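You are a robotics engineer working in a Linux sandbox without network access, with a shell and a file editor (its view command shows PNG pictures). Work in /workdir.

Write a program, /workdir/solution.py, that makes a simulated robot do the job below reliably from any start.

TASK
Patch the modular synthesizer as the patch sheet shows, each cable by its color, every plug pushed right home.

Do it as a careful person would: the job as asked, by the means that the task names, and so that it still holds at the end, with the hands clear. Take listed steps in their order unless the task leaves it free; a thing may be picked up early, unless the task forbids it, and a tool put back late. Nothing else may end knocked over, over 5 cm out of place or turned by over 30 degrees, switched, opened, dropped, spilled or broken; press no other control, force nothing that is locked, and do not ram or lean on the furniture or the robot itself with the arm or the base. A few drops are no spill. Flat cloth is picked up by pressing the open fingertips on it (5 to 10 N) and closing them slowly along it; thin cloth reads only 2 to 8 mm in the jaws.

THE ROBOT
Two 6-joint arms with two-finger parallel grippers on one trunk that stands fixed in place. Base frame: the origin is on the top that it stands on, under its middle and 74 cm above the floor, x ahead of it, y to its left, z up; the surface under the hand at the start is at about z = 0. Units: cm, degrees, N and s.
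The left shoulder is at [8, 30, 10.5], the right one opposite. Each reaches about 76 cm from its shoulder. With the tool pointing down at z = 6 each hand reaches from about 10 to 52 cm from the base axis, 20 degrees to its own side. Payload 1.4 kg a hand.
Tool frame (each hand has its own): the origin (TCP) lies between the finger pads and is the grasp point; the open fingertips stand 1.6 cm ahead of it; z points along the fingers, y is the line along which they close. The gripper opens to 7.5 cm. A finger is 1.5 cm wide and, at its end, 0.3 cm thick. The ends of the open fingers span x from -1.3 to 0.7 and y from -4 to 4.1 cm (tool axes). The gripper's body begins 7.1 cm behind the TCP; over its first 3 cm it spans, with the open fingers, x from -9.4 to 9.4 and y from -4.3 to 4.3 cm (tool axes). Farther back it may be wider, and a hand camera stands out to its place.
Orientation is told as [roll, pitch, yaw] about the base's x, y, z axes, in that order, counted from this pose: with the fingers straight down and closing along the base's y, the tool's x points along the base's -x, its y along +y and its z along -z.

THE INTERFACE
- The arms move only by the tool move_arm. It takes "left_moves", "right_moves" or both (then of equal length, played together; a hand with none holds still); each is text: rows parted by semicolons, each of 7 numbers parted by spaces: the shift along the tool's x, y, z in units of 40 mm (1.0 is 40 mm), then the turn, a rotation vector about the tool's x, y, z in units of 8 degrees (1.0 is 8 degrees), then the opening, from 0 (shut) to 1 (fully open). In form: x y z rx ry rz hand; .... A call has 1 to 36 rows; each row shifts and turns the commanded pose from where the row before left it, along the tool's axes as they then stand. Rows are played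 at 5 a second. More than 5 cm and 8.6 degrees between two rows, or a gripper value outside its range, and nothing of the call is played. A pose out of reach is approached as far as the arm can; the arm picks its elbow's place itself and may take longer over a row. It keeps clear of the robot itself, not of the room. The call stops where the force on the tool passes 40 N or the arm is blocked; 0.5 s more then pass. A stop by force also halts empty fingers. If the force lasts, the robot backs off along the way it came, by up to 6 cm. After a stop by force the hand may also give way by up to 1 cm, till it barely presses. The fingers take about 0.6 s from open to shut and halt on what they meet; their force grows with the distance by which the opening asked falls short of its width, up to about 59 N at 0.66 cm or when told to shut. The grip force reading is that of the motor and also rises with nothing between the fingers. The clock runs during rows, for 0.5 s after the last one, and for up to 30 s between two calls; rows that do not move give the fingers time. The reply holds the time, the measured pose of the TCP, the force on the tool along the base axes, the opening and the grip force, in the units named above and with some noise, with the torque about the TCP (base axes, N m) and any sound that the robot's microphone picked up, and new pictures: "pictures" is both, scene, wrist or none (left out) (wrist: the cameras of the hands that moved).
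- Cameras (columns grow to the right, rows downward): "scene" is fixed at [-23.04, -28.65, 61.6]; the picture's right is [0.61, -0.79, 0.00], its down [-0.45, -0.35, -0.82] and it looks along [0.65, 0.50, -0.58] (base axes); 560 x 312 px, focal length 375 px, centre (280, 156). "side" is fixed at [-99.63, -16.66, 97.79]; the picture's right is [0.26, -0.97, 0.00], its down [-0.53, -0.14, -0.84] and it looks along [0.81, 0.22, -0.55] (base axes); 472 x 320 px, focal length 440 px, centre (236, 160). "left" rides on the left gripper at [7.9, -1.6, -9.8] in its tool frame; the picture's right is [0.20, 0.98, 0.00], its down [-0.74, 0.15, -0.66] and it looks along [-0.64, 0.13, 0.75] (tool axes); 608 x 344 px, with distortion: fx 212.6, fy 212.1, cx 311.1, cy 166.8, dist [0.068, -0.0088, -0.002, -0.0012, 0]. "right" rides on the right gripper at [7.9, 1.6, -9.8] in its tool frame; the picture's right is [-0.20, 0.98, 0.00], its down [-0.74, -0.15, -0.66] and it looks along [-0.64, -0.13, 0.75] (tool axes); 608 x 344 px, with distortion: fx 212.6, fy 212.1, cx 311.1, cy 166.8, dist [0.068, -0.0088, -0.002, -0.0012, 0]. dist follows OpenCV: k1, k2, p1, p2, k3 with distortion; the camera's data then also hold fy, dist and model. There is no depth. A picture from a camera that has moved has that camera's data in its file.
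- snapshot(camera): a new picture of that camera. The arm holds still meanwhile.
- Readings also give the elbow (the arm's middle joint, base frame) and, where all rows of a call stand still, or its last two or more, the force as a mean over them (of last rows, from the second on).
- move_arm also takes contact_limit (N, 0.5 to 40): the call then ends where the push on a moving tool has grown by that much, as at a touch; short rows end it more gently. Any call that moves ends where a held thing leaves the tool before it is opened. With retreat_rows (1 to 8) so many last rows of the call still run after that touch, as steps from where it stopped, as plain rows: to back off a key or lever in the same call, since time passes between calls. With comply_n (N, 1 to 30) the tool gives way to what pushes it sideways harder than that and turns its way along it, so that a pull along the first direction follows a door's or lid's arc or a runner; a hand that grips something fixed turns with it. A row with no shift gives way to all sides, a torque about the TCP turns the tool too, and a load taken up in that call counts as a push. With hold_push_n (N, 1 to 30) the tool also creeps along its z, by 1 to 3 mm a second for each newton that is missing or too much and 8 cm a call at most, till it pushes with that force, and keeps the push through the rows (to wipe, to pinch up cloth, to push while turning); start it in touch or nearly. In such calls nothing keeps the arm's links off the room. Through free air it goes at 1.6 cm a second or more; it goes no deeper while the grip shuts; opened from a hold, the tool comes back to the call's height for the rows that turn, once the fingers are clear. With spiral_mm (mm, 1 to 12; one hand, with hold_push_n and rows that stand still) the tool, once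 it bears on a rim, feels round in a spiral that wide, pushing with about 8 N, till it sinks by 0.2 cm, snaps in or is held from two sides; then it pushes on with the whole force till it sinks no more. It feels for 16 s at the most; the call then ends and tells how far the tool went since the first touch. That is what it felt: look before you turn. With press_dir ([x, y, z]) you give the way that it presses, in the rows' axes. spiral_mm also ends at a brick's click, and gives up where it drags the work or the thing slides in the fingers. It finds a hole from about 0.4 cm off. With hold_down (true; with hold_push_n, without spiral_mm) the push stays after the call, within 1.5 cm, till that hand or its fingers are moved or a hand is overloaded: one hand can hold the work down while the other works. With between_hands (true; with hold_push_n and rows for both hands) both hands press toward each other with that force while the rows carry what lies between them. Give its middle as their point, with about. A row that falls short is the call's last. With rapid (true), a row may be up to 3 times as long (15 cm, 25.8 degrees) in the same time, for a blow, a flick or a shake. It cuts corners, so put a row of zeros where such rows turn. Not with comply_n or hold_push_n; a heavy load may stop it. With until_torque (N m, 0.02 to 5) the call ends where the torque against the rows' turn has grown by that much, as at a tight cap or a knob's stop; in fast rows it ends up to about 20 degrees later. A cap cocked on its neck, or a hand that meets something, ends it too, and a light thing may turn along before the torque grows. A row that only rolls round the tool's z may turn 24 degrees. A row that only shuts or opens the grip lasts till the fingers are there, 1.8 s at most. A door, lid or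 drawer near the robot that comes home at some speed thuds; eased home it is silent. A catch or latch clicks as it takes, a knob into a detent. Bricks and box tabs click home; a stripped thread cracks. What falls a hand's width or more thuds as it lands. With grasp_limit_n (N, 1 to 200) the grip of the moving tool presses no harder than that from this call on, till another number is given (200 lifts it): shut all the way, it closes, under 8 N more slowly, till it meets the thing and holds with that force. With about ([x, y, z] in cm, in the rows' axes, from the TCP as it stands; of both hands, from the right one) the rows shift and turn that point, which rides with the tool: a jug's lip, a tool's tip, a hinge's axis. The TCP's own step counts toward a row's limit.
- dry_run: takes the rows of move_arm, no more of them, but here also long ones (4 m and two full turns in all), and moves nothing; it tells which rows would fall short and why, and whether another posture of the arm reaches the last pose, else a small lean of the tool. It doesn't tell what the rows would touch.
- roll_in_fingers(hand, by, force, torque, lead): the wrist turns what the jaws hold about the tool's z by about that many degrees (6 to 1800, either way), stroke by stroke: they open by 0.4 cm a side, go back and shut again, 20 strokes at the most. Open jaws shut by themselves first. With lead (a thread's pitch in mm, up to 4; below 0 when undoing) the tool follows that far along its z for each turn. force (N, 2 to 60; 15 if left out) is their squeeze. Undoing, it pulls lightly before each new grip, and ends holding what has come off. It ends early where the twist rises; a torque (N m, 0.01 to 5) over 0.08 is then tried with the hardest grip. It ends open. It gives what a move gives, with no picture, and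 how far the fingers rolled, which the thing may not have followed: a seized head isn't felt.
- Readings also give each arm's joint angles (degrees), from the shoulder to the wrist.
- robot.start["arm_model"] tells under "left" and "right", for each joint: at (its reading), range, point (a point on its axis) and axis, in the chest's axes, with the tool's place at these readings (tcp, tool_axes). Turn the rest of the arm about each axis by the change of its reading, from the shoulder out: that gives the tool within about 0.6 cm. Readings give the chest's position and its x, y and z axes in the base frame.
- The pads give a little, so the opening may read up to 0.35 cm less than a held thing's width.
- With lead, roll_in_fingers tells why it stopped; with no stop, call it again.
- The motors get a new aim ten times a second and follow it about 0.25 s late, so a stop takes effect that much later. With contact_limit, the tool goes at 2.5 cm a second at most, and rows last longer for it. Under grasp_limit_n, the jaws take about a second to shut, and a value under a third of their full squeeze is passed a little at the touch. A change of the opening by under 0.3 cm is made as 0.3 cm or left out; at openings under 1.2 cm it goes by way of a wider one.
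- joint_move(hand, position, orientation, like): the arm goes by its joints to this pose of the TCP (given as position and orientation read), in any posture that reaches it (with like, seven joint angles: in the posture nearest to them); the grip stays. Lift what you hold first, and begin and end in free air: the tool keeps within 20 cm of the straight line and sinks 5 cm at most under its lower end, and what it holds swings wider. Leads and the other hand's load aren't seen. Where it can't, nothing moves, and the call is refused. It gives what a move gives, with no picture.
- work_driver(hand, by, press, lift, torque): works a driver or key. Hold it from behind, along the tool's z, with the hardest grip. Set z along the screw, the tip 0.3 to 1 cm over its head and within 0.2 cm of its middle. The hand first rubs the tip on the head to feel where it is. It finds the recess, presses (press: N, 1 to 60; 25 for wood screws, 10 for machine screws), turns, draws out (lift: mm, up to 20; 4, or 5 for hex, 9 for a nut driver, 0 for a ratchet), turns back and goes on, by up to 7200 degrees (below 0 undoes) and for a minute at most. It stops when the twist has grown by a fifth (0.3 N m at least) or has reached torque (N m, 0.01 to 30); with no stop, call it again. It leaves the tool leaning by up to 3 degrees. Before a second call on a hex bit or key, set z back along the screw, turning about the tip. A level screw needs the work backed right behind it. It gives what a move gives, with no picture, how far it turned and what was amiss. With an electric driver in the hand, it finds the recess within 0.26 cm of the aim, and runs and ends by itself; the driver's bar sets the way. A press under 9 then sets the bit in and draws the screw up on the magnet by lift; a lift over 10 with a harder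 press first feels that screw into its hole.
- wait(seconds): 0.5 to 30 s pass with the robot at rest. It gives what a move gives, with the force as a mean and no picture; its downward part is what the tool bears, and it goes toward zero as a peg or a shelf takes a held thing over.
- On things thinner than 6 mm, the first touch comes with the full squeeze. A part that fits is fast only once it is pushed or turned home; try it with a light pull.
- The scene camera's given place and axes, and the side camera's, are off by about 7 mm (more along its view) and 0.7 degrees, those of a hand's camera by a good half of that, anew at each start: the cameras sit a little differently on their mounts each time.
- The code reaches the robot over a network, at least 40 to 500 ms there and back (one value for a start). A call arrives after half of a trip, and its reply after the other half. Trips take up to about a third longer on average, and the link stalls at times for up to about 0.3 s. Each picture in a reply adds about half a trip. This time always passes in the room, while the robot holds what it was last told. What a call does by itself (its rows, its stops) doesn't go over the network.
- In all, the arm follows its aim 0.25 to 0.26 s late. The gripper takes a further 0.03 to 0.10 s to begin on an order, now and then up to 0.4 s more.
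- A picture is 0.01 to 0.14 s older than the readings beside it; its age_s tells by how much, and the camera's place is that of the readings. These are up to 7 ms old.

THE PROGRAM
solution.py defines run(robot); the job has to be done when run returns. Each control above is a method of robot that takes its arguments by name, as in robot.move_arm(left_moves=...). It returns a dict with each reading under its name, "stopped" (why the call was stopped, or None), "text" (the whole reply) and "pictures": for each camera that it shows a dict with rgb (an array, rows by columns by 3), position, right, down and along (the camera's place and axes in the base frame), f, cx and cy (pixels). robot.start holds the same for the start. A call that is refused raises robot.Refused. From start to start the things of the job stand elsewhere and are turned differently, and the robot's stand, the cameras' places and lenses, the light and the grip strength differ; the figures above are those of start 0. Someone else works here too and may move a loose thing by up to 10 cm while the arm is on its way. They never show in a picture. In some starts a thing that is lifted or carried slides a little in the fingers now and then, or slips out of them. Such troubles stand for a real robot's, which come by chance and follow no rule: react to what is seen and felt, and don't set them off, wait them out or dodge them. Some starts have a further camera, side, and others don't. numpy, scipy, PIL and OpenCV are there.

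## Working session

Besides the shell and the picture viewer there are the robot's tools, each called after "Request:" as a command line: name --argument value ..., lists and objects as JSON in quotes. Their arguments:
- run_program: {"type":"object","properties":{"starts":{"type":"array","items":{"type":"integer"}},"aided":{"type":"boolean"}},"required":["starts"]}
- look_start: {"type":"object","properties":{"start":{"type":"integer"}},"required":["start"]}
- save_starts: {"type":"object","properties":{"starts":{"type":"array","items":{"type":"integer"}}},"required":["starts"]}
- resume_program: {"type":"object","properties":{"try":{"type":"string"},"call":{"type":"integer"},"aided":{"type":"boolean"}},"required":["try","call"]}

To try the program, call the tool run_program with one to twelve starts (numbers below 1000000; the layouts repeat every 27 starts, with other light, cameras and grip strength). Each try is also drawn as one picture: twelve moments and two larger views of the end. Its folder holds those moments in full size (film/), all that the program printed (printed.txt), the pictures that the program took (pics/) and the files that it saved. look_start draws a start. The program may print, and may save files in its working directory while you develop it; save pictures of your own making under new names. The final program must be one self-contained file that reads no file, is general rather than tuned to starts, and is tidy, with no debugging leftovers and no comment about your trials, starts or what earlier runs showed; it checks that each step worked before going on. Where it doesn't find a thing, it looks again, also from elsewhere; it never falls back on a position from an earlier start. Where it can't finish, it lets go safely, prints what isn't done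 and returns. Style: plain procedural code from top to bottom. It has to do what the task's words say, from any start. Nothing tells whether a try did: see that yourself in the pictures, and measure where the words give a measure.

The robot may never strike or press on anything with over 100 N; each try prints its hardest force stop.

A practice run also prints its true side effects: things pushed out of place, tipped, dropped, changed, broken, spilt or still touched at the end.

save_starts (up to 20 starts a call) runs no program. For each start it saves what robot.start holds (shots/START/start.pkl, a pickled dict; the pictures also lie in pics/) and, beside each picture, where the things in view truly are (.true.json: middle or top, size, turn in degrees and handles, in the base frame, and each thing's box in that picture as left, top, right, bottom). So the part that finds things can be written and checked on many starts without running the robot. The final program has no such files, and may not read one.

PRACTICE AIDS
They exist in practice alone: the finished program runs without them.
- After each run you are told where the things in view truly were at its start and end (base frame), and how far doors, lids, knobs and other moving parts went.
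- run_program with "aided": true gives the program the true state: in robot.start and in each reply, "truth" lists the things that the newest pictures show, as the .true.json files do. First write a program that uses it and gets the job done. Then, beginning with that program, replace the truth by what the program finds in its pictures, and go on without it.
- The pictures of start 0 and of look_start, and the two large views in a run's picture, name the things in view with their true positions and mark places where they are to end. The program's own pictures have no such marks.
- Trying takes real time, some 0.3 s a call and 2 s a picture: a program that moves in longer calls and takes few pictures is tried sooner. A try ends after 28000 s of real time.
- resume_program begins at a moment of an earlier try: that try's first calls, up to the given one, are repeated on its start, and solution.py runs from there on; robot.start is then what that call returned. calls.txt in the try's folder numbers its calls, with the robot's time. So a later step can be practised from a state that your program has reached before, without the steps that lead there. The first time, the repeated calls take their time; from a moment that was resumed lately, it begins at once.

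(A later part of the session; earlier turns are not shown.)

```bash
cd /workdir && wc -l src/*.py && cat src/a_head.py src/b_kin.py src/c_cam.py
```

```text
   69 src/a_head.py
   75 src/b_kin.py
   58 src/c_cam.py
  146 src/d_panel.py
  191 src/e_room.py
   75 src/f_calib.py
  207 src/g_move.py
  129 src/h_look.py
  226 src/i_plug.py
  125 src/j_plan.py
  251 src/k_take.py
  257 src/l_insert.py
   51 src/m_sheet.py
   40 src/x_start.py
   32 src/z_run.py
 1932 total
"""Patches the modular synthesizer as its patch sheet shows. Units: cm, degrees, N."""
import math
from contextlib import suppress
from functools import lru_cache
from itertools import product
from types import SimpleNamespace

import cv2
import numpy as np
from scipy.optimize import least_squares
from scipy.sparse.csgraph import dijkstra
from scipy.spatial.transform import Rotation

# What is known of the room, and of each arm, as the job goes on.
world = SimpleNamespace()
LEFT, RIGHT = ARMS = SimpleNamespace(name="left", side=1), SimpleNamespace(name="right", side=-1)

# ---------------------------------------------------------------- geometry

UP = np.array([0.0, 0.0, 1.0])
TOOL_DOWN = np.diag([-1.0, 1.0, -1.0])


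def unit(v):
    v = np.asarray(v, float)
    return v / np.maximum(np.linalg.norm(v, axis=-1, keepdims=True), 1e-12)


def turn(vector):
    """Rotation matrix of a rotation vector in degrees."""
    return cv2.Rodrigues(np.radians(np.asarray(vector, float)))[0]


def turn_of(matrix):
    return Rotation.from_matrix(matrix).as_rotvec(degrees=True)


def about_axis(axis, degrees):
    """Rotation matrices about x, y or z (0, 1, 2) for any array of angles."""
    cos, sin = np.cos(np.radians(degrees)), np.sin(np.radians(degrees))
    a, b = (axis + 1) % 3, (axis + 2) % 3
    matrix = np.zeros(np.shape(degrees) + (3, 3))
    matrix[..., axis, axis] = 1
    matrix[..., a, a] = matrix[..., b, b] = cos
    matrix[..., b, a], matrix[..., a, b] = sin, -sin
    return matrix


def heading(azimuth):
    return about_axis(2, azimuth)[..., 0]


def azimuth_of(v):
    return np.degrees(np.arctan2(v[..., 1], v[..., 0]))


def angle_between(a, b):
    return np.degrees(np.arccos(np.clip((unit(a) * unit(b)).sum(-1), -1, 1)))


def length(v):
    return np.linalg.norm(v, axis=-1)


def grid(*choices):
    """Every combination of the choices, as one array for each."""
    return [a.ravel() for a in np.meshgrid(*(np.asarray(c, float) for c in choices), indexing="ij")]


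# ---------------------------------------------------------------- kinematics
# Joints: base yaw, shoulder, elbow, wrist pitch, wrist side (0 is straight), roll.

JOINT_AXIS = (2, 1, 1, 1, 0, 2)
LINKS = np.array([[2, 0, 0], [0, 0, 26.4], [-6, 0, 24.5], [0, 0, 7.4], [0, 0, 0], [4.4, 0, 16.63]])
LINK_WEIGHT = np.array([0, 12, 9, 4.5, 4, 7.5])  # N
LINK_MIDDLE = np.array([[0, 0, 0], [0, 0, -13], [0, 0, -12], [-3, 0, -1], [0, 0, 3], [-3.5, 0, -9]])
JOINT_LOW = np.array([-148, -55, 16, -88, -80, -118.0])
JOINT_HIGH = np.array([148, 110, 160, 88, 80, 118.0])
STIFFNESS = np.radians([80, 80, 80, 10, 10, 10])  # N m per degree


def chain(arm, q):
    """The end and the axes of each link, for one set of joint angles or many."""
    place, axes, places, frames = arm.base, arm.axes, [], []
    for j in range(6):
        axes = axes @ about_axis(JOINT_AXIS[j], q[..., j])
        place = place + axes @ LINKS[j]
        places.append(place)
        frames.append(axes)
    return np.stack(places, -2), np.stack(frames, -3)


def tool_pose(arm, q):
    places, frames = chain(arm, q)
    return places[..., 5, :], frames[..., 5, :, :]


def joints_of(arm, p, R):
    """Joint angles for one tool pose or many; out of reach, the elbow comes out below its range."""
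    wrist = (p - R @ LINKS[5] - arm.base) @ arm.axes
    yaw = np.arctan2(wrist[..., 1], wrist[..., 0])
    local = about_axis(2, -np.degrees(yaw)) @ arm.axes.T @ R
    side = np.arcsin(np.clip(-local[..., 1, 2], -1, 1))
    pitch = np.arctan2(local[..., 0, 2], local[..., 2, 2]) % (2 * np.pi)
    roll = np.arctan2(local[..., 1, 0], local[..., 1, 1])
    out = length(wrist[..., :2]) - LINKS[0, 0] - LINKS[3, 2] * np.sin(pitch)
    up = wrist[..., 2] - LINKS[3, 2] * np.cos(pitch)
    upper, fore = length(LINKS[1]), length(LINKS[2])
    bend = np.arccos(np.clip((out ** 2 + up ** 2 - upper ** 2 - fore ** 2) / (2 * upper * fore), -1, 1))
    shoulder = np.arctan2(out, up) - np.arctan2(fore * np.sin(bend), upper + fore * np.cos(bend))
    elbow = bend + math.atan2(-LINKS[2, 0], LINKS[2, 2])
    return np.degrees(np.stack([yaw, shoulder, elbow, pitch - shoulder - elbow, side, roll], -1))


def joint_room(q):
    return np.minimum(q - JOINT_LOW, JOINT_HIGH - q).min(-1)


def joint_lines(arm, q):
    """A point on each joint's axis, the axis, and the links' ends and frames."""
    places, frames = chain(arm, q)
    points = places - np.einsum("...jab,jb->...ja", frames, LINKS)
    axes = np.stack([frames[..., j, :, JOINT_AXIS[j]] for j in range(6)], -2)
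    return points, axes, places, frames


def joint_torques(arm, q, point, force):
    """The joints' torques (N m) that exert a force at a point of the hand."""
    points, axes, _, _ = joint_lines(arm, q)
    return (np.cross(point[..., None, :] - points, force) * axes).sum(-1) / 100


def gravity_torques(arm, q):
    points, axes, places, frames = joint_lines(arm, q)
    middles = places + np.einsum("jab,jb->ja", frames, LINK_MIDDLE)
    levers = np.array([LINK_WEIGHT[j:] @ (middles[j:] - points[j]) for j in range(6)])
    return (np.cross(levers, -UP) * axes).sum(-1) / 100


def pointing(azimuth, tilt, roll=0.0):
    """Tool axes with the fingers tilted from straight down towards an azimuth; roll 0 has the camera underneath."""
    return about_axis(2, azimuth) @ about_axis(1, -np.asarray(tilt)) @ TOOL_DOWN @ about_axis(2, roll)


# ---------------------------------------------------------------- cameras

def view_of(name, picture):
    lens = (picture["f"], picture.get("fy", picture["f"]), picture["cx"], picture["cy"],
            tuple(np.asarray(picture.get("dist", np.zeros(5)), float)))
    axes = np.column_stack([picture["right"], picture["down"], picture["along"]])
    rgb = np.ascontiguousarray(picture["rgb"], np.uint8)
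    return {"name": name, "rgb": rgb, "grey": rgb.astype(np.float32).mean(2), "lens": lens,
            "p": np.array(picture["position"], float), "R": Rotation.from_matrix(axes).as_matrix(),
            "free": np.ones(rgb.shape[:2], np.uint8)}


def project(view, points):
    """Pixels of points; those behind or far beside the camera get -1000."""
    fx, fy, cx, cy, (k1, k2, p1, p2, k3) = view["lens"]
    local = (np.asarray(points, float) - view["p"]) @ view["R"]
    depth = np.maximum(local[..., 2], 1e-3)
    x, y = local[..., 0] / depth, local[..., 1] / depth
    r2 = x * x + y * y
    radial = 1 + r2 * (k1 + r2 * (k2 + r2 * k3))
    pixels = np.stack([cx + fx * (x * radial + 2 * p1 * x * y + p2 * (r2 + 2 * x * x)),
                       cy + fy * (y * radial + p1 * (r2 + 2 * y * y) + 2 * p2 * x * y)], -1)
    pixels[r2 > 4.5] = -1000
    return pixels


def undistort(lens, pixels):
    fx, fy, cx, cy, dist = lens
    matrix = np.array([[fx, 0, cx], [0, fy, cy], [0, 0, 1.0]])
    flat = cv2.undistortPoints(np.asarray(pixels, float).reshape(-1, 1, 2), matrix, np.array(dist))
    return np.column_stack([flat[:, 0], np.ones(len(flat))]).reshape(*np.shape(pixels)[:-1], 3)


def rays(view, pixels):
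    return unit(undistort(view["lens"], pixels) @ view["R"].T)


@lru_cache(maxsize=8)
def ray_table(lens, shape, fine):
    rows, columns = (np.mgrid[:shape[0] * fine, :shape[1] * fine] + 0.5) / fine - 0.5
    return undistort(lens, np.stack([columns, rows], -1)).astype(np.float32)


def sample(image, pixels, border=0):
    pixels = np.asarray(pixels, np.float32)
    values = cv2.remap(image, pixels.reshape(-1, pixels.shape[-2], 2), None, cv2.INTER_LINEAR, borderValue=border)
    return values.reshape(pixels.shape[:-1] + image.shape[2:])


def blur(image, sigma):
    return cv2.GaussianBlur(image, (0, 0), sigma)


def moved(view, change):
    """The view shifted by change[:3] and turned by change[3:]."""
    return dict(view, p=view["p"] + change[:3], R=turn(change[3:]) @ view["R"])
```

```bash
cd /workdir && cat src/d_panel.py src/e_room.py src/f_calib.py
```

```text
# ---------------------------------------------------------------- the panel
# Panel axes: u along the row of modules, v towards the knobs, from the middle of the face.

MODULES = ("SEQUENCER", "OSCILLATOR", "FILTER", "ENVELOPE", "AMPLIFIER")
MODULE_WIDTH = 7.62
PANEL_HEIGHT = 5.0
ROW_V = {"out": -4.2, "in": -0.3}
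JACK_UV = {(row, column): np.array([(column // 2 - 2) * MODULE_WIDTH + (1.8 if column % 2 else -1.8), v])
           for row, v in ROW_V.items() for column in range(10)}
ART_SPAN = np.array([22.0, 8.0])
ART_STEP = 0.04


@lru_cache(maxsize=1)
def panel_art():
    """The panel's face as a grey picture, u to the right and v downwards."""
    u, v = np.meshgrid(*(np.arange(-s, s + 1e-6, ART_STEP) for s in ART_SPAN))
    across = np.abs((u + 2.5 * MODULE_WIDTH) % MODULE_WIDTH - MODULE_WIDTH / 2)
    beside = np.abs(across - 1.8)
    art = np.full(u.shape, 165, np.float32)
    art[(across < 3.42) & (v > -5.7) & (v < -2.22)] = 45
    art[(beside < 1.15) & (np.abs(v + 3.0) < 0.3)] = 90
    art[(beside < 1.15) & (np.abs(v - 0.87) < 0.28)] = 125
    art[(across < 2.7) & (np.abs(v - 2.45) < 0.35)] = 115
    for row in ROW_V.values():
        art[np.hypot(beside, v - row) < 0.57] = 115
        art[np.hypot(beside, v - row) < 0.2] = 8
    art[np.hypot(across - 3.41, np.abs(v) - 6.07) < 0.22] = 100
    art[np.hypot(beside, v - 5.0) < 0.85] = 20
    art[across > 3.78] = 70
    art[np.abs(u) > 2.5 * MODULE_WIDTH] = 50
    art[v < -6.43] = 25
    art[v > 6.43] = 90
    return blur(art, 0.8)


def on_plane(plane, uv):
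    """Base-frame points of (u, v) on a plane, given as its origin and axes."""
    return plane[0] + np.asarray(uv) @ plane[1][:, :2].T


def level_plane(x, y, yaw):
    return np.array([x, y, PANEL_HEIGHT]), turn([0, 0, yaw])


def contrast(image, valid, sigma):
    """Brighter or darker than the surroundings, from -1 to 1; 0 where nothing is seen."""
    level = np.log(image + 12) * valid
    return np.tanh((level - blur(level, sigma) / (blur(valid, sigma) + 1e-3)) / 0.3) * valid


def flattened(view, plane, span, step):
    """The contrast picture of a plane as the view shows it."""
    u, v = np.meshgrid(*(np.arange(-s, s + 1e-6, step) for s in span))
    pixels = project(view, on_plane(plane, np.stack([u, v], -1)))
    scale = step * view["lens"][0] / np.linalg.norm(plane[0] - view["p"])
    valid = (sample(view["free"].astype(np.float32), pixels) > 0.99).astype(np.float32)
    return contrast(sample(blur(view["grey"], max(0.3, 0.35 * scale)), pixels), valid, 1.5 / step)


@lru_cache(maxsize=4)
def panel_pattern(step):
    u, v = np.meshgrid(*(np.arange(-s, s + 1e-6, step) for s in ART_SPAN))
    art = sample(blur(panel_art(), 0.45 * step / ART_STEP), (np.stack([u, v], -1) + ART_SPAN) / ART_STEP)
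    return contrast(art, np.ones_like(art), 1.5 / step) * (v < 4.0)


def best_shift(view, plane, reach, step=0.25):
    """How well, and at what shift within reach, the panel's pattern matches on a plane."""
    pattern = panel_pattern(step)
    scores = cv2.matchTemplate(flattened(view, plane, ART_SPAN + reach, step), pattern, cv2.TM_CCORR)
    _, best, _, where = cv2.minMaxLoc(scores)
    return best / float((pattern * pattern).sum()), np.array(where) * step - reach


def rendered_panel(view, plane):
    shape = view["grey"].shape
    local = ray_table(view["lens"], shape, 2) @ (view["R"].T @ plane[1]).astype(np.float32)
    eye = ((view["p"] - plane[0]) @ plane[1]).astype(np.float32)
    uv = eye[:2] + local[..., :2] * (eye[2] / np.maximum(-local[..., 2:], 1e-3))
    art = sample(panel_art(), np.clip((uv + ART_SPAN) / ART_STEP, -5, 5000), 60)
    return blur(cv2.resize(art, shape[::-1], interpolation=cv2.INTER_AREA), 0.7)


def peak(scores):
    """Height and sub-pixel place of the best score, or None if it lies on the border."""
    _, best, _, (x, y) = cv2.minMaxLoc(scores)
    if not (0 < x < scores.shape[1] - 1 and 0 < y < scores.shape[0] - 1):
        return None
    offsets = [(a - c) / (2 * min(a - 2 * best + c, -1e-6))
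               for a, c in (scores[y, [x - 1, x + 1]], scores[[y - 1, y + 1], x])]
    return best, np.array([x, y]) + offsets


def panel_marks(view, plane, reach, size):
    """Pairs of points on the plane and the pixels where the view shows them."""
    borders = [((k - 2.5) * MODULE_WIDTH, v) for k in range(6) for v in (-5.9, -2.2)]
    marks = np.array([*JACK_UV.values(), *borders])
    expected = rendered_panel(view, plane)
    corners = project(view, on_plane(plane, marks[:, None] + size * np.array([[1, 0], [0, 1], [-1, 0], [0, -1]])))
    points = on_plane(plane, marks)
    height, width = expected.shape
    found = []
    for point, pixel, box in zip(points, project(view, points), corners):
        x, y = np.round(pixel).astype(int)
        w, h = np.clip(np.ptp(box, axis=0) / 2, 4, 30).astype(int)
        left, right, top, bottom = max(x - w, reach), min(x + w + 1, width - reach), max(y - h, reach), min(y + h + 1, height - reach)
        if right - left < 1.6 * w or bottom - top < 1.6 * h or view["free"][top:bottom, left:right].mean() < 0.9:
            continue
        window = view["grey"][top - reach:bottom + reach, left - reach:right + reach]
        match = peak(cv2.matchTemplate(window, expected[top:bottom, left:right], cv2.TM_CCOEFF_NORMED))
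        if match and match[0] > 0.7:
            found.append((point, pixel + match[1] - reach))
    return np.array([f[0] for f in found]), np.array([f[1] for f in found])


def fit_view(view, points, pixels, doubt, slack):
    """Moves the camera, within about doubt (cm, degrees), so that points fall on pixels."""
    weights = np.repeat(1 / np.array(doubt), 3)

    def misfit(change):
        errors = project(moved(view, change), points) - pixels
        size = np.linalg.norm(errors, axis=1, keepdims=True) / slack + 1e-9
        return np.r_[(errors / slack * np.sqrt(np.log1p(size ** 2)) / size).ravel() * 2, change * weights]

    result = moved(view, least_squares(misfit, np.zeros(6), method="lm", max_nfev=200).x)
    return result, np.linalg.norm(project(result, points) - pixels, axis=1)


def register(view, plane, doubt):
    """The view with its camera's place corrected against the panel, or None."""
    fitted = view
    if doubt[1] > 2:
        trials = [moved(view, np.r_[0, 0, 0, a, b, c]) for a in (-5, 0, 5) for b in (-5, 0, 5) for c in (-4, 0, 4)]
        matches = [best_shift(trial, plane, 5.0) for trial in trials]
        index = max(range(len(trials)), key=lambda i: matches[i][0])
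        fitted = moved(trials[index], np.r_[-plane[1][:, :2] @ matches[index][1], 0, 0, 0])
    for reach, size, slack in ((12, 1.8, 3.0), (6, 1.2, 1.2), (3, 0.85, 0.5), (2, 0.85, 0.4)):
        points, pixels = panel_marks(fitted, plane, reach, size)
        if len(points) >= 4:
            fitted, errors = fit_view(fitted, points, pixels, doubt, slack)
    if len(points) < 7 or (errors < 0.7).sum() < max(7, 0.6 * len(points)):
        return None
    return dict(fitted, marks=(((points - plane[0]) @ plane[1])[errors < 0.7, :2], pixels[errors < 0.7]))


# ---------------------------------------------------------------- keeping clear of things

# A finger's sections in tool axes: z, the x of its rear edge, its thickness.
FINGER = ((1.55, -0.65, 0.25), (0.7, -1.5, 0.4), (-0.3, -2.3, 0.55), (-1.4, -3.1, 0.75), (-3.2, -4.3, 1.55), (-5.3, -5.5, 2.4))
FINGER_FRONT = 0.35
FULL_GAP = 7.5
# Balls around the arm's links: the link, a place in its axes counted from its end, a radius with some to spare.
ARM_BALLS = np.array([(1, 0, 0, -13, 5), (1, 0, 0, 0, 5.5), (2, 0, 0, -24, 5), (2, 0, 0, -16, 4.5), (2, 0, 0, -8, 4.5),
                      (2, 0, 0, 0, 5), (3, -5.5, 0, 0, 4.2), (3, 0, 0, 0, 4.2)])


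def other(arm):
    return RIGHT if arm is LEFT else LEFT


@lru_cache(maxsize=128)
def hand_balls(side, gap):
    """Balls (x, y, z, radius) in tool axes that stand for the fingers, and those for the rest of the hand."""
    fingers = [(x, sign * (gap + thick) / 2, z - min(thick / 2, 0.2), thick / 2) for z, rear, thick in FINGER
               for x in (FINGER_FRONT - thick / 2, rear + thick / 2) for sign in (1, -1)]
    fingers += [(-9.3, y, -5.5, 0.8) for y in (-3.6, 0, 3.6)]
    body = [(x, y, -8.3, 2.1) for x in (-7.6, -4.2, -0.8) for y in (-2.7, 0, 2.7)] + [(-4.4, 0, -12.3, 3.8)]
    camera = [(x, -1.6 * side * x / 8.5, -10.9, r) for x, r in ((1.5, 1.1), (3.5, 1.1), (5.5, 1.1), (8.5, 2.0))]
    return np.array(fingers), np.array(body + camera)


def robot_balls(arm, q, gap):
    """Centres and radii of the balls of the fingers, the hand and the arm, in this order."""
    places, frames = chain(arm, q)
    own = np.vstack(hand_balls(arm.side, round(gap, 1)))
    links = ARM_BALLS[:, 0].astype(int)
    on_hand = places[..., 5:, :] + own[:, :3] @ np.swapaxes(frames[..., 5, :, :], -1, -2)
    on_arm = places[..., links, :] + np.einsum("...kab,kb->...ka", frames[..., links, :, :], ARM_BALLS[:, 1:4])
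    return np.float32(np.concatenate([on_hand, on_arm], -2)), np.float32(np.r_[own[:, 3], ARM_BALLS[:, 4]])


def box_distance(local, low, high):
    excess = [np.maximum(low[k] - local[..., k], local[..., k] - high[k]) for k in range(3)]
    outside = np.sqrt(sum(np.maximum(e, 0) ** 2 for e in excess))
    return outside + np.minimum(np.maximum(np.maximum(excess[0], excess[1]), excess[2]), 0)


def rod_distance(points, start, end):
    offsets, way = points - np.float32(start), np.float32(end) - np.float32(start)
    along, span = offsets @ way, float(way @ way) + 1e-9
    share = np.clip(along / span, 0, 1)
    return np.sqrt(np.maximum(np.einsum("...a,...a", offsets, offsets) - share * (2 * along - share * span), 0))


def in_axes(plane, points):
    return (points - np.float32(plane[0])) @ np.float32(plane[1])


def synth_distance(points):
    local = in_axes(world.panel, points)
    case = box_distance(local, (-20.3, -6.8, -9), (20.3, 6.8, 0))
    return np.minimum(case, box_distance(local, (-18, 4.1, -9), (18, 5.9, 1.5)))


def floor_under(points):
    """The height of what lies below points: the panel or the table."""
    return PANEL_HEIGHT * (np.abs(in_axes(world.panel, points)[..., :2]) < (20.3, 6.8)).all(-1)


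def room_distance(points, wall):
    """Distance to the synthesizer, the sheet and the wall behind it, and the robot's pole."""
    local = in_axes(world.room, points)
    leaning = in_axes(((0, 7.5, -PANEL_HEIGHT), about_axis(0, -31)), local)
    return np.minimum.reduce([synth_distance(points), wall - local[..., 1],
                              box_distance(leaning, (-28, 0, -10), (28, 30, 32)),
                              rod_distance(points, (0, 0, 0), (0, 0, 7)) - 5.9,
                              rod_distance(points, (0, 0, 7), (-18, 0, 80)) - 5.5])


def arm_rods(arm, q):
    """An arm as obstacles for the other, generously."""
    places, frames = chain(arm, q)
    tool = places[5] + np.array([[-1, 0, -1], [-4.4, 0, -8], [8.5, 0, -10.7]]) @ frames[5].T
    return [(arm.base * [1, 1, 0], arm.base, 7), (places[0], places[1], 7), (places[1], places[2], 8.5),
            (places[2], tool[1], 9), (tool[1], tool[0], 6.5), (tool[1], tool[2], 4), *trailing_cord(arm, q)]


def jack_place(jack):
    return on_plane(world.panel, JACK_UV[jack])


def standing_rods(skip=None):
    """The plugs that stand in their jacks, as obstacles."""
    return [(jack_place(jack), jack_place(jack) + UP * 3.4, 0.6) for jack in world.filled if jack != skip]


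def cord_rods():
    """The standing plugs with the cords that rise from them, which could catch in the back of the hand."""
    return [(start, end + UP * 6, 2.5) for start, end, _ in standing_rods()]


def tether(colour):
    """The place of the jack that holds a cable's other plug, or None."""
    return next((jack_place(jack) for jack, owner in world.filled.items() if owner == colour), None)


def trailing_cord(arm, q):
    """Roughly where the cord of the plug that an arm holds will hang, as obstacles for the other arm."""
    if arm.held is None:
        return []
    (p, R), end = tool_pose(arm, q), tether(arm.colour)
    start, way = p + R @ arm.held[:3], R @ arm.held[3:]
    if end is None:
        knots = [start, start - 8 * way, (start - 14 * way) * [1, 1, 0]]
    else:
        slack = np.clip((34 - length(end - start)) / 2.5, 2, 9)
        knots = [start, start - (2 + slack) * way, end + (4 + slack) * UP, end]
    return [(a, b, 3.5) for a, b in zip(knots, knots[1:])]


def clearance(arm, q, gap, rods, floor=None):
    """The least distance of the arm to the room, the other arm and rods, for one posture or many.

    The fingers may touch a floor of a given height.
    """
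    centres, radii = robot_balls(arm, q, gap)
    raised, fingers = centres.copy(), slice(len(hand_balls(1, 1)[0]))
    if floor is not None:
        raised[..., fingers, 2] = np.maximum(raised[..., fingers, 2], floor + radii[fingers] + (1.2 if floor else 3))
    distance = np.minimum(room_distance(raised, arm.wall), raised[..., 2])
    for start, end, radius in rods + other(arm).at_rest:
        distance = np.minimum(distance, rod_distance(centres, start, end) - radius)
    hand = slice(0, -len(ARM_BALLS))
    own_base = rod_distance(centres[..., hand, :], arm.base * [1, 1, 0], arm.base + UP * 3) - 7 - radii[hand]
    wrist_out = ((centres[..., -1, :] - arm.base) * heading(q[..., 0])).sum(-1) - 4
    return np.minimum.reduce([(distance - radii).min(-1), own_base.min(-1), wrist_out])


def among_cords(arm, q):
    """How deep the hand is where cords lie or arch over the panel, or how far it hoists or strains the cable it holds."""
    p = tool_pose(arm, q)[0]
    depth = 10 - p[..., 2] if arm.held is None else np.abs(p[..., 2] - 13) - 3
    if world.filled:
        depth = np.maximum(depth, -box_distance(in_axes(world.panel, p), (-27, -16, -20), (27, 14, 18 if arm.held is None else 8)))
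    if arm.held is not None and tether(arm.colour) is not None:
        depth = np.maximum(depth, 5 * (length(p - tether(arm.colour)) - 24))
    return np.maximum(depth, 0)


def effort(a, b):
    """The rows that a joint move takes, roughly."""
    return length((b - a) * [0.22, 0.2, 0.17, 0.12, 0.12, 0.12])


def between(a, b, count):
    return a + (b - a) * np.linspace(0, 1, count + 1)[1:, None]


def waypoints(arm, ends):
    """Postures that a way between two ends might lead through."""
    p, R = tool_pose(arm, ends)
    inward = unit((arm.base - p) * [1, 1, 0])
    raised = [joints_of(arm, p + UP * up + inward * back, R) for up, back in ((6, 0), (12, 0), (12, 8), (20, 4), (6, 10))]
    tucked = [ends * [1, 0, 0, 0, 0.5, 0.5] + [0, *bend, 0, 0] for bend in ((-15, 85, 75), (-35, 110, 60), (0, 60, 75), (-20, 60, 20))]
    strewn = world.dice.uniform(ends.min(0) - 35, ends.max(0) + 35, (30, 6))
    return np.clip(np.vstack([*raised, *tucked, strewn]), JOINT_LOW + 4, JOINT_HIGH - 4)


def plan_path(arm, start, goal):
    """Postures that lead from start to goal clear of everything and, where it can be done, of the cords."""
    ends, rods = np.array([start, goal]), standing_rods() + arm_rods(other(arm), other(arm).q)
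    margins = np.minimum(clearance(arm, ends, arm.width, rods) - 0.4, 2.5)
    vias = waypoints(arm, ends)
    nodes = np.vstack([ends, vias[clearance(arm, vias, arm.width, rods) > 2.5]])
    steps = effort(nodes[:, None], nodes)
    sweep = nodes[:, None, None] + (nodes - nodes[:, None])[:, :, None] * np.linspace(0.1, 0.9, 5)[:, None]
    costs = steps * (1 + 0.35 * among_cords(arm, sweep).mean(-1)) + 1.5
    checked = set()
    while True:
        total, after = dijkstra(costs, indices=1, return_predecessors=True)
        if np.isinf(total[0]):
            return None
        route = [0]
        while route[-1] != 1:
            route.append(after[route[-1]])
        unchecked = [edge for edge in zip(route, route[1:]) if edge not in checked]
        if not unchecked:
            return list(nodes[route[1:]])
        a, b = unchecked[0]
        checked.add((a, b))
        path = between(nodes[a], nodes[b], int(steps[a, b] * 2.5) + 2)
        wanted = np.minimum(margins[:, None] + 0.3 * effort(ends[:, None], path), 2.5).min(0)
        if (clearance(arm, path, arm.width, rods) < wanted).any():
            costs[a, b] = costs[b, a] = 0


# ---------------------------------------------------------------- calibration
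# A Kalman filter holds the panel's x, y and yaw and, for each arm, how the truth differs from the readings: for each
# joint an offset, its give under load, its backlash and a passing error; then the camera's mount and the arm's base.

PASSING = np.array([0.1, 0.1, 0.12, 0.25, 0.25, 0.25])
ARM_GUESS = np.r_[[0] * 6, 0, 0.02, 0.04, 0.16, 0.3, 0.1, 0.13, 0, 0, 0.2, 0.13, 0.13, [0] * 17]
ARM_DOUBT = np.r_[1, 1, 1, 3, 2, 2.5, 0.01, 0.03, 0.04, 0.1, 0.3, 0.2, [0.08] * 6, PASSING, [0.25] * 3, [0.3] * 3,
                  1.2, 1.2, 0.3, 0.6, 0.6]
JOINT_PART, PASSING_PART, MOUNT_PART, BASE_PART = slice(0, 24), slice(18, 24), slice(24, 30), slice(30, 35)


def set_state(state):
    world.state = state
    world.panel = level_plane(*state[:3])
    for arm in ARMS:
        mount, base = state[arm.states[MOUNT_PART]], state[arm.states[BASE_PART]]
        arm.base, arm.axes = arm.drawn.base + base[:3], turn([*base[3:], 0])
        arm.mount = arm.drawn.mount[0] + mount[:3], turn(mount[3:]) @ arm.drawn.mount[1]


def joint_terms(arm, q, way):
    load = gravity_torques(arm, q)
    return np.hstack([np.eye(6), np.diag(load), np.diag(np.clip(load / 0.15 - way, -1, 1)), np.eye(6)])


def true_joints(arm):
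    return arm.q + joint_terms(arm, arm.q, arm.way) @ world.state[arm.states[JOINT_PART]]


def as_read(arm, q):
    """The readings at which the arm, coming from where it is, has a true posture."""
    way = np.clip(arm.way + (q - true_joints(arm)) / 0.08, -1, 1)
    return q - joint_terms(arm, q + arm.q - true_joints(arm), way) @ world.state[arm.states[JOINT_PART]]


def true_pose(arm):
    return tool_pose(arm, true_joints(arm))


def hand_camera(arm):
    p, R = true_pose(arm)
    return {"p": p + R @ arm.mount[0], "R": R @ arm.mount[1]}


def forget_passing(arm, travelled):
    kept, fresh = np.ones(len(world.state)), np.zeros(len(world.state))
    kept[arm.states[PASSING_PART]] = np.exp(-travelled / 8 - travelled.sum() / 60 - 0.01)
    fresh[arm.states[PASSING_PART]] = PASSING ** 2
    world.doubt = world.doubt * np.outer(kept, kept) + np.diag(fresh * (1 - kept ** 2))
    world.state = world.state * kept


def learn_from(arm, view):
    """Updates the filter with the panel's marks in a hand camera's view."""
    uv, pixels = view["marks"]
    prior = world.state
    probed = np.r_[0:3, arm.states[:6], arm.states[MOUNT_PART], arm.states[BASE_PART]]
    spread = np.eye(len(prior))[probed]
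    spread[3:9, arm.states[JOINT_PART]] = joint_terms(arm, arm.q, arm.way)

    def expected(state):
        set_state(state)
        return project(dict(view, **hand_camera(arm)), on_plane(world.panel, uv)).ravel()

    state = prior
    for _ in range(2):
        now = expected(state)
        slopes = np.column_stack([expected(state + step) - now for step in np.eye(len(prior))[probed] * 0.01]) @ spread / 0.01
        gain = np.linalg.solve(slopes @ world.doubt @ slopes.T + 0.4 ** 2 * np.eye(len(now)), slopes @ world.doubt).T
        state = prior + gain @ (pixels.ravel() - now + slopes @ (state - prior))
    set_state(state)
    world.doubt = world.doubt - gain @ slopes @ world.doubt
    world.doubt = (world.doubt + world.doubt.T) / 2
```

```bash
cd /workdir && cat src/g_move.py src/h_look.py
```

```text
# ---------------------------------------------------------------- moving

FRICTION = np.array([0.35, 1.3, 1.1, 1.35, 1.1, 1.1])  # degrees by which a joint trails its aim, to begin with
FINE = np.array([0.06, 0.06, 0.08, 0.12, 0.12, 0.3])  # degrees within which a joint counts as there
FULL_SQUEEZE, LIGHT_SQUEEZE = 200, 12  # N; in a light grip a plug can turn between the pads


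def take_reply(reply):
    world.reply = reply
    world.snapped |= "snap" in str(reply.get("heard"))
    for arm in ARMS:
        R = Rotation.from_euler("xyz", reply[f"{arm.name}_orientation"], degrees=True).as_matrix() @ TOOL_DOWN
        q = joints_of(arm.drawn, np.array(reply[f"{arm.name}_position"], float), R)
        if arm.q is not None:
            forget_passing(arm, np.maximum(np.abs(q - arm.q) - 0.1, 0))
        arm.q, arm.width = q, reply[f"{arm.name}_grip_width"]


def rows_between(arm, a, b, speed):
    """Postures from a to b, close enough for one row each."""
    count = 1
    while True:
        path = between(a, b, count)
        p, R = tool_pose(arm, np.vstack([a, path]))
        turned = length(turn_of(np.swapaxes(R[:-1], 1, 2) @ R[1:]))
        excess = max(length(np.diff(p, axis=0)).max() / 4.6, turned.max() / 8.2) / speed
        if excess <= 1:
            return list(path)
        count = max(count + 1, int(count * excess))


def play(arm, aims, speed=1.0, picture=False):
    """Commands the joints through aims; tells whether all of it was played."""
    aims = [arm.aim, *np.clip(aims, JOINT_LOW - [0, 25, 0, 0, 6, 0], JOINT_HIGH + [0, 0, 0, 0, 6, 0])]
    path = [q for a, b in zip(aims, aims[1:]) for q in rows_between(arm, a, b, speed)]
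    while path:
        part, path = path[:36], path[36:]
        p, R = tool_pose(arm, np.array([arm.aim, *part]))
        shifts = np.einsum("nab,na->nb", R[:-1], np.diff(p, axis=0)) / 4
        turns = turn_of(np.swapaxes(R[:-1], 1, 2) @ R[1:]) / 8
        rows = "; ".join(" ".join(f"{x:.5f}" for x in (*s, *t, arm.gap / FULL_GAP)) for s, t in zip(shifts, turns))
        reply = world.robot.move_arm(**{f"{arm.name}_moves": rows}, grasp_limit_n=arm.squeeze,
                                     pictures="wrist" if picture and not path else "none")
        take_reply(reply)
        arm.aim = part[-1]
        if reply["stopped"] or "out of reach" in reply["text"]:
            arm.aim, arm.in_step = arm.q, False
            return False
    return True


def get_in_step(arm):
    """After a stop the robot's commanded pose isn't known exactly; a joint move sets it anew."""
    if arm.in_step:
        return
    q = np.clip(arm.q, JOINT_LOW + 1, JOINT_HIGH - 1)
    p, R = tool_pose(arm.drawn, q)
    orientation = Rotation.from_matrix(R @ TOOL_DOWN).as_euler("xyz", degrees=True)
    try:
        take_reply(world.robot.joint_move(hand=arm.name, position=p.tolist(), orientation=orientation.tolist(),
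                                          like=list(world.reply[f"{arm.name}_joint angles"])))
        arm.aim, arm.in_step = q, True
    except world.robot.Refused:
        pass


def at_ease(arm, q):
    """The aim at which the joints stay at the readings q."""
    return q + arm.lag.mean(0)


def follow(arm, path, speed=1.0, picture=False, learn=True, pushes=None):
    """Leads the joints' readings along path, each aim ahead by what friction and any downward push (N) take."""
    start, at, way, aim = arm.q, arm.q, np.zeros(6), at_ease(arm, arm.q)
    aims = []
    for q, push in zip(path, np.zeros(len(path)) if pushes is None else pushes):
        moving = np.abs(q - at) > FINE
        way = np.where(moving, np.sign(q - at), way)
        lag = np.where(way > 0, arm.lag[1], arm.lag[0])
        load = joint_torques(arm, q, tool_pose(arm, q)[0], -push * UP) / STIFFNESS
        if np.abs(q - at).max() > 4 and not push:
            aims.append(np.where(moving, at + lag, aim))
        aim = np.where(moving, q + lag, aim)
        aims.append(aim + load)
        arm.way = np.clip(arm.way + np.where(moving, q - at, 0) / 0.15, -1, 1)
        at = np.where(moving, q, at)
    if not play(arm, [*aims, aims[-1], aims[-1], at_ease(arm, path[-1]) + load], speed, picture):
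        raise RuntimeError("the arm was stopped")
    if learn and pushes is None:
        stuck = np.abs(arm.q - start) < np.minimum(FINE, np.abs(at - start) / 2)
        change = 0.7 * np.clip(at - arm.q + 0.1 * way * stuck, -0.5, 0.5)
        arm.lag = np.clip(arm.lag + change * [way < 0, way > 0], [-2.5 * FRICTION, -FRICTION], [FRICTION, 2.5 * FRICTION])


def bear(arm, p, R, pushes):
    """Leads the tool through true poses, pushing down all the while."""
    q = joints_of(arm, p, R)
    if joint_room(q).min() < -1:
        raise RuntimeError("a pose is out of reach")
    follow(arm, [as_read(arm, posture) for posture in q], pushes=np.broadcast_to(pushes, len(q)))


def line_to(arm, p, R):
    """Readings along the straight way of the tool from where it is to a true pose."""
    here, axes = true_pose(arm)
    swing = turn_of(R @ axes.T)
    shares = between(0, 1, int(max(length(p - here) / 1.2, length(swing) / 4)) + 1)
    path = joints_of(arm, here + (p - here) * shares, np.array([turn(swing * s) for s in shares]) @ axes)
    if joint_room(path[-1]) < -1:
        raise RuntimeError("a pose is out of reach")
    return [as_read(arm, q) for q in path]


def reach(arm, p, R):
    """Brings the tool to a true pose, even against the pull of a cord."""
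    path = line_to(arm, p, R)
    follow(arm, path, speed=0.35)
    for _ in range(3):
        if length(true_pose(arm)[0] - p) > 0.25:
            behind = np.clip(path[-1] - arm.q, -2 * FRICTION, 2 * FRICTION) * [1, 0.5, 0.5, 1, 1, 1]
            loosen = np.sign(behind) * (np.abs(behind) > FINE) * np.ptp(arm.lag, axis=0) / 2
            play(arm, [arm.aim + behind + loosen] * 3 + [arm.aim + behind])


def joint_ways(arm, point):
    """How a point of the hand moves for each degree of each joint."""
    points, axes, _, _ = joint_lines(arm, true_joints(arm))
    return np.radians(np.cross(axes, point - points))


def nudge(arm, point, shift):
    """Shifts a point of the hand a little, by the three joints that do it most finely."""
    joints = [1, 3, 4]
    ways = joint_ways(arm, point)[joints]
    change = np.zeros(6)
    change[joints] = np.linalg.solve(ways @ ways.T + 1e-4 * np.eye(3), ways @ shift)
    follow(arm, [as_read(arm, true_joints(arm) + change)])


def press(arm, point, steps):
    """Bears on something with a point of the hand, by aiming the soft joints beyond where they can get.

    Each step lowers the point by the shoulder, strokes it sideways by the base joint (cm) and pushes down (N).
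    """
    sideways, downward = joint_ways(arm, point)[:2]
    aims = []
    for sink, stroke, push in steps:
        turns = np.array([stroke / length(sideways), sink / -downward[2], 0, 0, 0, 0])
        torques = joint_torques(arm, true_joints(arm), point, np.sign(stroke) * unit(sideways) - push * UP)
        aims.append(at_ease(arm, arm.q) + turns + np.sign(turns) * np.ptp(arm.lag, axis=0) / 2 + torques / STIFFNESS)
    return play(arm, aims)


def relax(arm, picture=False):
    play(arm, [at_ease(arm, arm.q)] * 2, picture=picture)


def way_out(R):
    """The direction, upwards for the most part, in which open fingers leave a plug."""
    return unit(UP - R[..., 1] * R[..., 2, 1, None] - 0.4 * R[..., 2])


def withdraw(arm, distance):
    """Lifts the hand, if need be drawing it in as well; not if something has caught in the jaws, which it would drag along."""
    get_in_step(arm)
    if arm.width < arm.gap - 0.6:
        grip(arm, arm.gap)
    if arm.width < arm.gap - 0.6:
        raise InterruptedError(f"something has caught in the {arm.name} hand")
    p, R = true_pose(arm)
    ends = p + distance * unit(way_out(R) + np.array([0, 0.5, 1, -0.5])[:, None] * unit((arm.base - p) * [1, 1, 0]))
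    best = np.argmax(np.minimum(joint_room(joints_of(arm, ends, R)), 1))
    follow(arm, line_to(arm, ends[best], R), speed=0.45, learn=False)


def grip(arm, gap, picture=False, squeeze=FULL_SQUEEZE):
    arm.gap, arm.squeeze = gap, squeeze
    play(arm, [arm.aim], picture=picture)


def travel(arm, goals, picture=False):
    """Goes through free air to the first of the true postures that there is a way to, and returns its index."""
    get_in_step(arm)
    for index, goal in enumerate(goals):
        path = plan_path(arm, true_joints(arm), goal)
        if path:
            follow(arm, [as_read(arm, q) for q in path], picture=picture)
            return index
    raise RuntimeError("found no free way")


def park(arm):
    """Raises an arm out of the other's way, pointing as far aside as the wall allows."""
    yaws = np.arange(75, -61, -15) * arm.side
    q = np.array([(yaw, -12, 50, 10, 0, 0) for yaw in yaws], float)
    centres, radii = robot_balls(arm, q, FULL_GAP)
    q = q[np.argsort(np.maximum(3 - (room_distance(centres, 21) - radii).min(1), 0), kind="stable")]
    arm.at_rest, arm.parked = arm_rods(arm, q[travel(arm, q)]), True


def take_turn(arm):
    """Only one arm works at a time."""
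    if not other(arm).parked:
        park(other(arm))
    arm.parked = False


# ---------------------------------------------------------------- looking

def finger_shapes(width, sign):
    """Convex pieces of a finger, by their corners in tool axes."""
    return [np.array([(x, sign * (width / 2 + y), z) for z, rear, thick in pair for x in (FINGER_FRONT, rear) for y in (0, thick)])
            for pair in zip(FINGER, FINGER[1:] + ((-6.9, -5.5, 2.4),))]


def uncovered(view, shapes):
    """Where in a view none of some convex shapes is."""
    free = np.ones(view["grey"].shape, np.uint8)
    for shape in shapes:
        cv2.fillConvexPoly(free, cv2.convexHull(np.round(project(view, shape)).astype(np.int32)), 0)
    return cv2.erode(free, np.ones((3, 3), np.uint8))


def snapshot(name):
    return view_of(name, world.robot.snapshot(camera=name)["pictures"][name])


def hand_view(arm):
    """What the hand's camera shows now, from where the filter believes it to be."""
    picture = world.reply["pictures"].get(arm.name)
    view = dict(view_of(arm.name, picture) if picture else snapshot(arm.name), **hand_camera(arm))
    palm = np.column_stack(grid((-4, 1.2), np.linspace(-4.7, 4.7, 7), (-6.0, -8.5)))
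    hand = [palm, *finger_shapes(arm.width, 1), *finger_shapes(arm.width, -1)]
    return dict(view, free=uncovered(dict(view, p=arm.mount[0], R=arm.mount[1]), hand))


def see(arm):
    """The hand camera's view; where it shows the panel, the calibration is brought up to date with it."""
    view = hand_view(arm)
    fitted = register(view, world.panel, (0.5, 1.0) if arm.calibrated else (3, 5))
    if fitted is None:
        return view
    learn_from(arm, fitted)
    arm.calibrated = True
    return dict(fitted, **hand_camera(arm))


def find_panel(view):
    """How well the panel matches where it matches best, all over the table, and its x, y and yaw there."""
    matches = [(*best_shift(view, level_plane(45, -8, yaw), 35, 0.5), yaw) for yaw in range(-165, -14, 3)]
    score, shift, yaw = max(matches, key=lambda match: match[0])
    return score, np.r_[on_plane(level_plane(45, -8, yaw), shift)[:2], yaw]


def panel_near(view, place):
    """The panel's x, y and yaw, near a guess at them, as a fixed camera has it; or None."""
    fitted = register(view, level_plane(*place), (1.5, 2.5))
    if fitted is None:
        return None
    uv, pixels = fitted["marks"]
    return least_squares(lambda guess: (project(view, on_plane(level_plane(*guess), uv)) - pixels).ravel(), place).x


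def track_panel():
    """Follows the synthesizer with a fixed camera, in case it has been moved."""
    view = snapshot(world.overseer)
    place = panel_near(view, world.overseen)
    if place is None:
        score, guess = find_panel(view)
        if score > 1.3 * best_shift(view, level_plane(*world.overseen), 2, 0.5)[0]:
            place = panel_near(view, guess)
    if place is not None and length((place - world.overseen) * [1, 1, 0.3]) > 0.6:
        set_state(world.state + np.pad(place - world.overseen, (0, len(world.state) - 3)))
        world.doubt[:3, :3] += np.diag([0.3, 0.3, 0.8]) ** 2
        world.overseen = place


def sighting(arm, spot, distance, azimuth, elevation, spin):
    """Postures, and the camera's places, from which it has a spot in the free part of its picture."""
    sight = pointing(azimuth, 90 - elevation, spin)
    R = sight @ about_axis(1, 17)
    place = spot - sight[..., 2] * np.asarray(distance)[..., None]
    return joints_of(arm, place - R @ arm.mount[0], R), place


def free_postures(arm, q, rods):
    """The indices of those postures that are well within the joints' ranges and well clear of everything."""
    fit = np.flatnonzero(joint_room(q) > 8)
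    return fit[clearance(arm, q[fit], arm.width, rods) > 3]


def look_at(arms, spot, distances, elevations, earlier=(), facing=()):
    """A view of a spot by the first of some arms that can take one.

    If it can be done, it is from another side than the earlier views, and faces one of some azimuths.
    """
    for arm in arms:
        distance, elevation, swerve, spin = grid(distances, elevations, np.arange(0, 360, 30), np.arange(0, 360, 30))
        q, places = sighting(arm, spot, distance, azimuth_of(spot - arm.base) + swerve, elevation, spin)
        fit = free_postures(arm, q, standing_rods())
        if len(fit):
            break
    q, places = q[fit], places[fit]
    cost = 0.3 * effort(q, arm.q) + among_cords(arm, q) + 30 * behind_synth(spot + UP, places) + 0.4 * length(places - spot)
    cost += world.dice.uniform(0, 1, len(q))
    for view in earlier:
        cost += 0.5 * np.maximum(40 - angle_between(places - spot, view["p"] - spot), 0)
    if len(facing):
        cost += 0.3 * angle_between((spot - places)[:, None] * [1, 1, 0], heading(np.array(facing))).min(1)
    take_turn(arm)
    travel(arm, q[np.argsort(cost)[:12]], picture=True)
    return see(arm)


def handiest(spot):
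    """The arms, first the one at work, unless the other is much nearer to a spot."""
    return sorted(ARMS, key=lambda arm: length(spot - arm.base) + 12 * arm.parked)


def calibrate(arm):
    """Shows the panel to an arm's camera from several sides."""
    views = []
    for u in (0, -6, 6, 0, -6, 6, 0):
        distances, elevations = ((22, 28, 36), (35, 50, 70)) if arm.calibrated else ((32, 38, 44), (50, 65))
        views.append(look_at([arm], on_plane(world.panel, (u, -2)), distances, elevations, views))
        if sum("marks" in view for view in views) == 3:
            return
    raise RuntimeError("the panel is not to be seen")


def pin_panel():
    """Takes the panel's place as given from now on, so that places once measured stay true."""
    shared = world.doubt[:, :3]
    world.doubt = world.doubt - shared @ np.linalg.solve(shared[:3] + 1e-4 * np.eye(3), shared.T)
```

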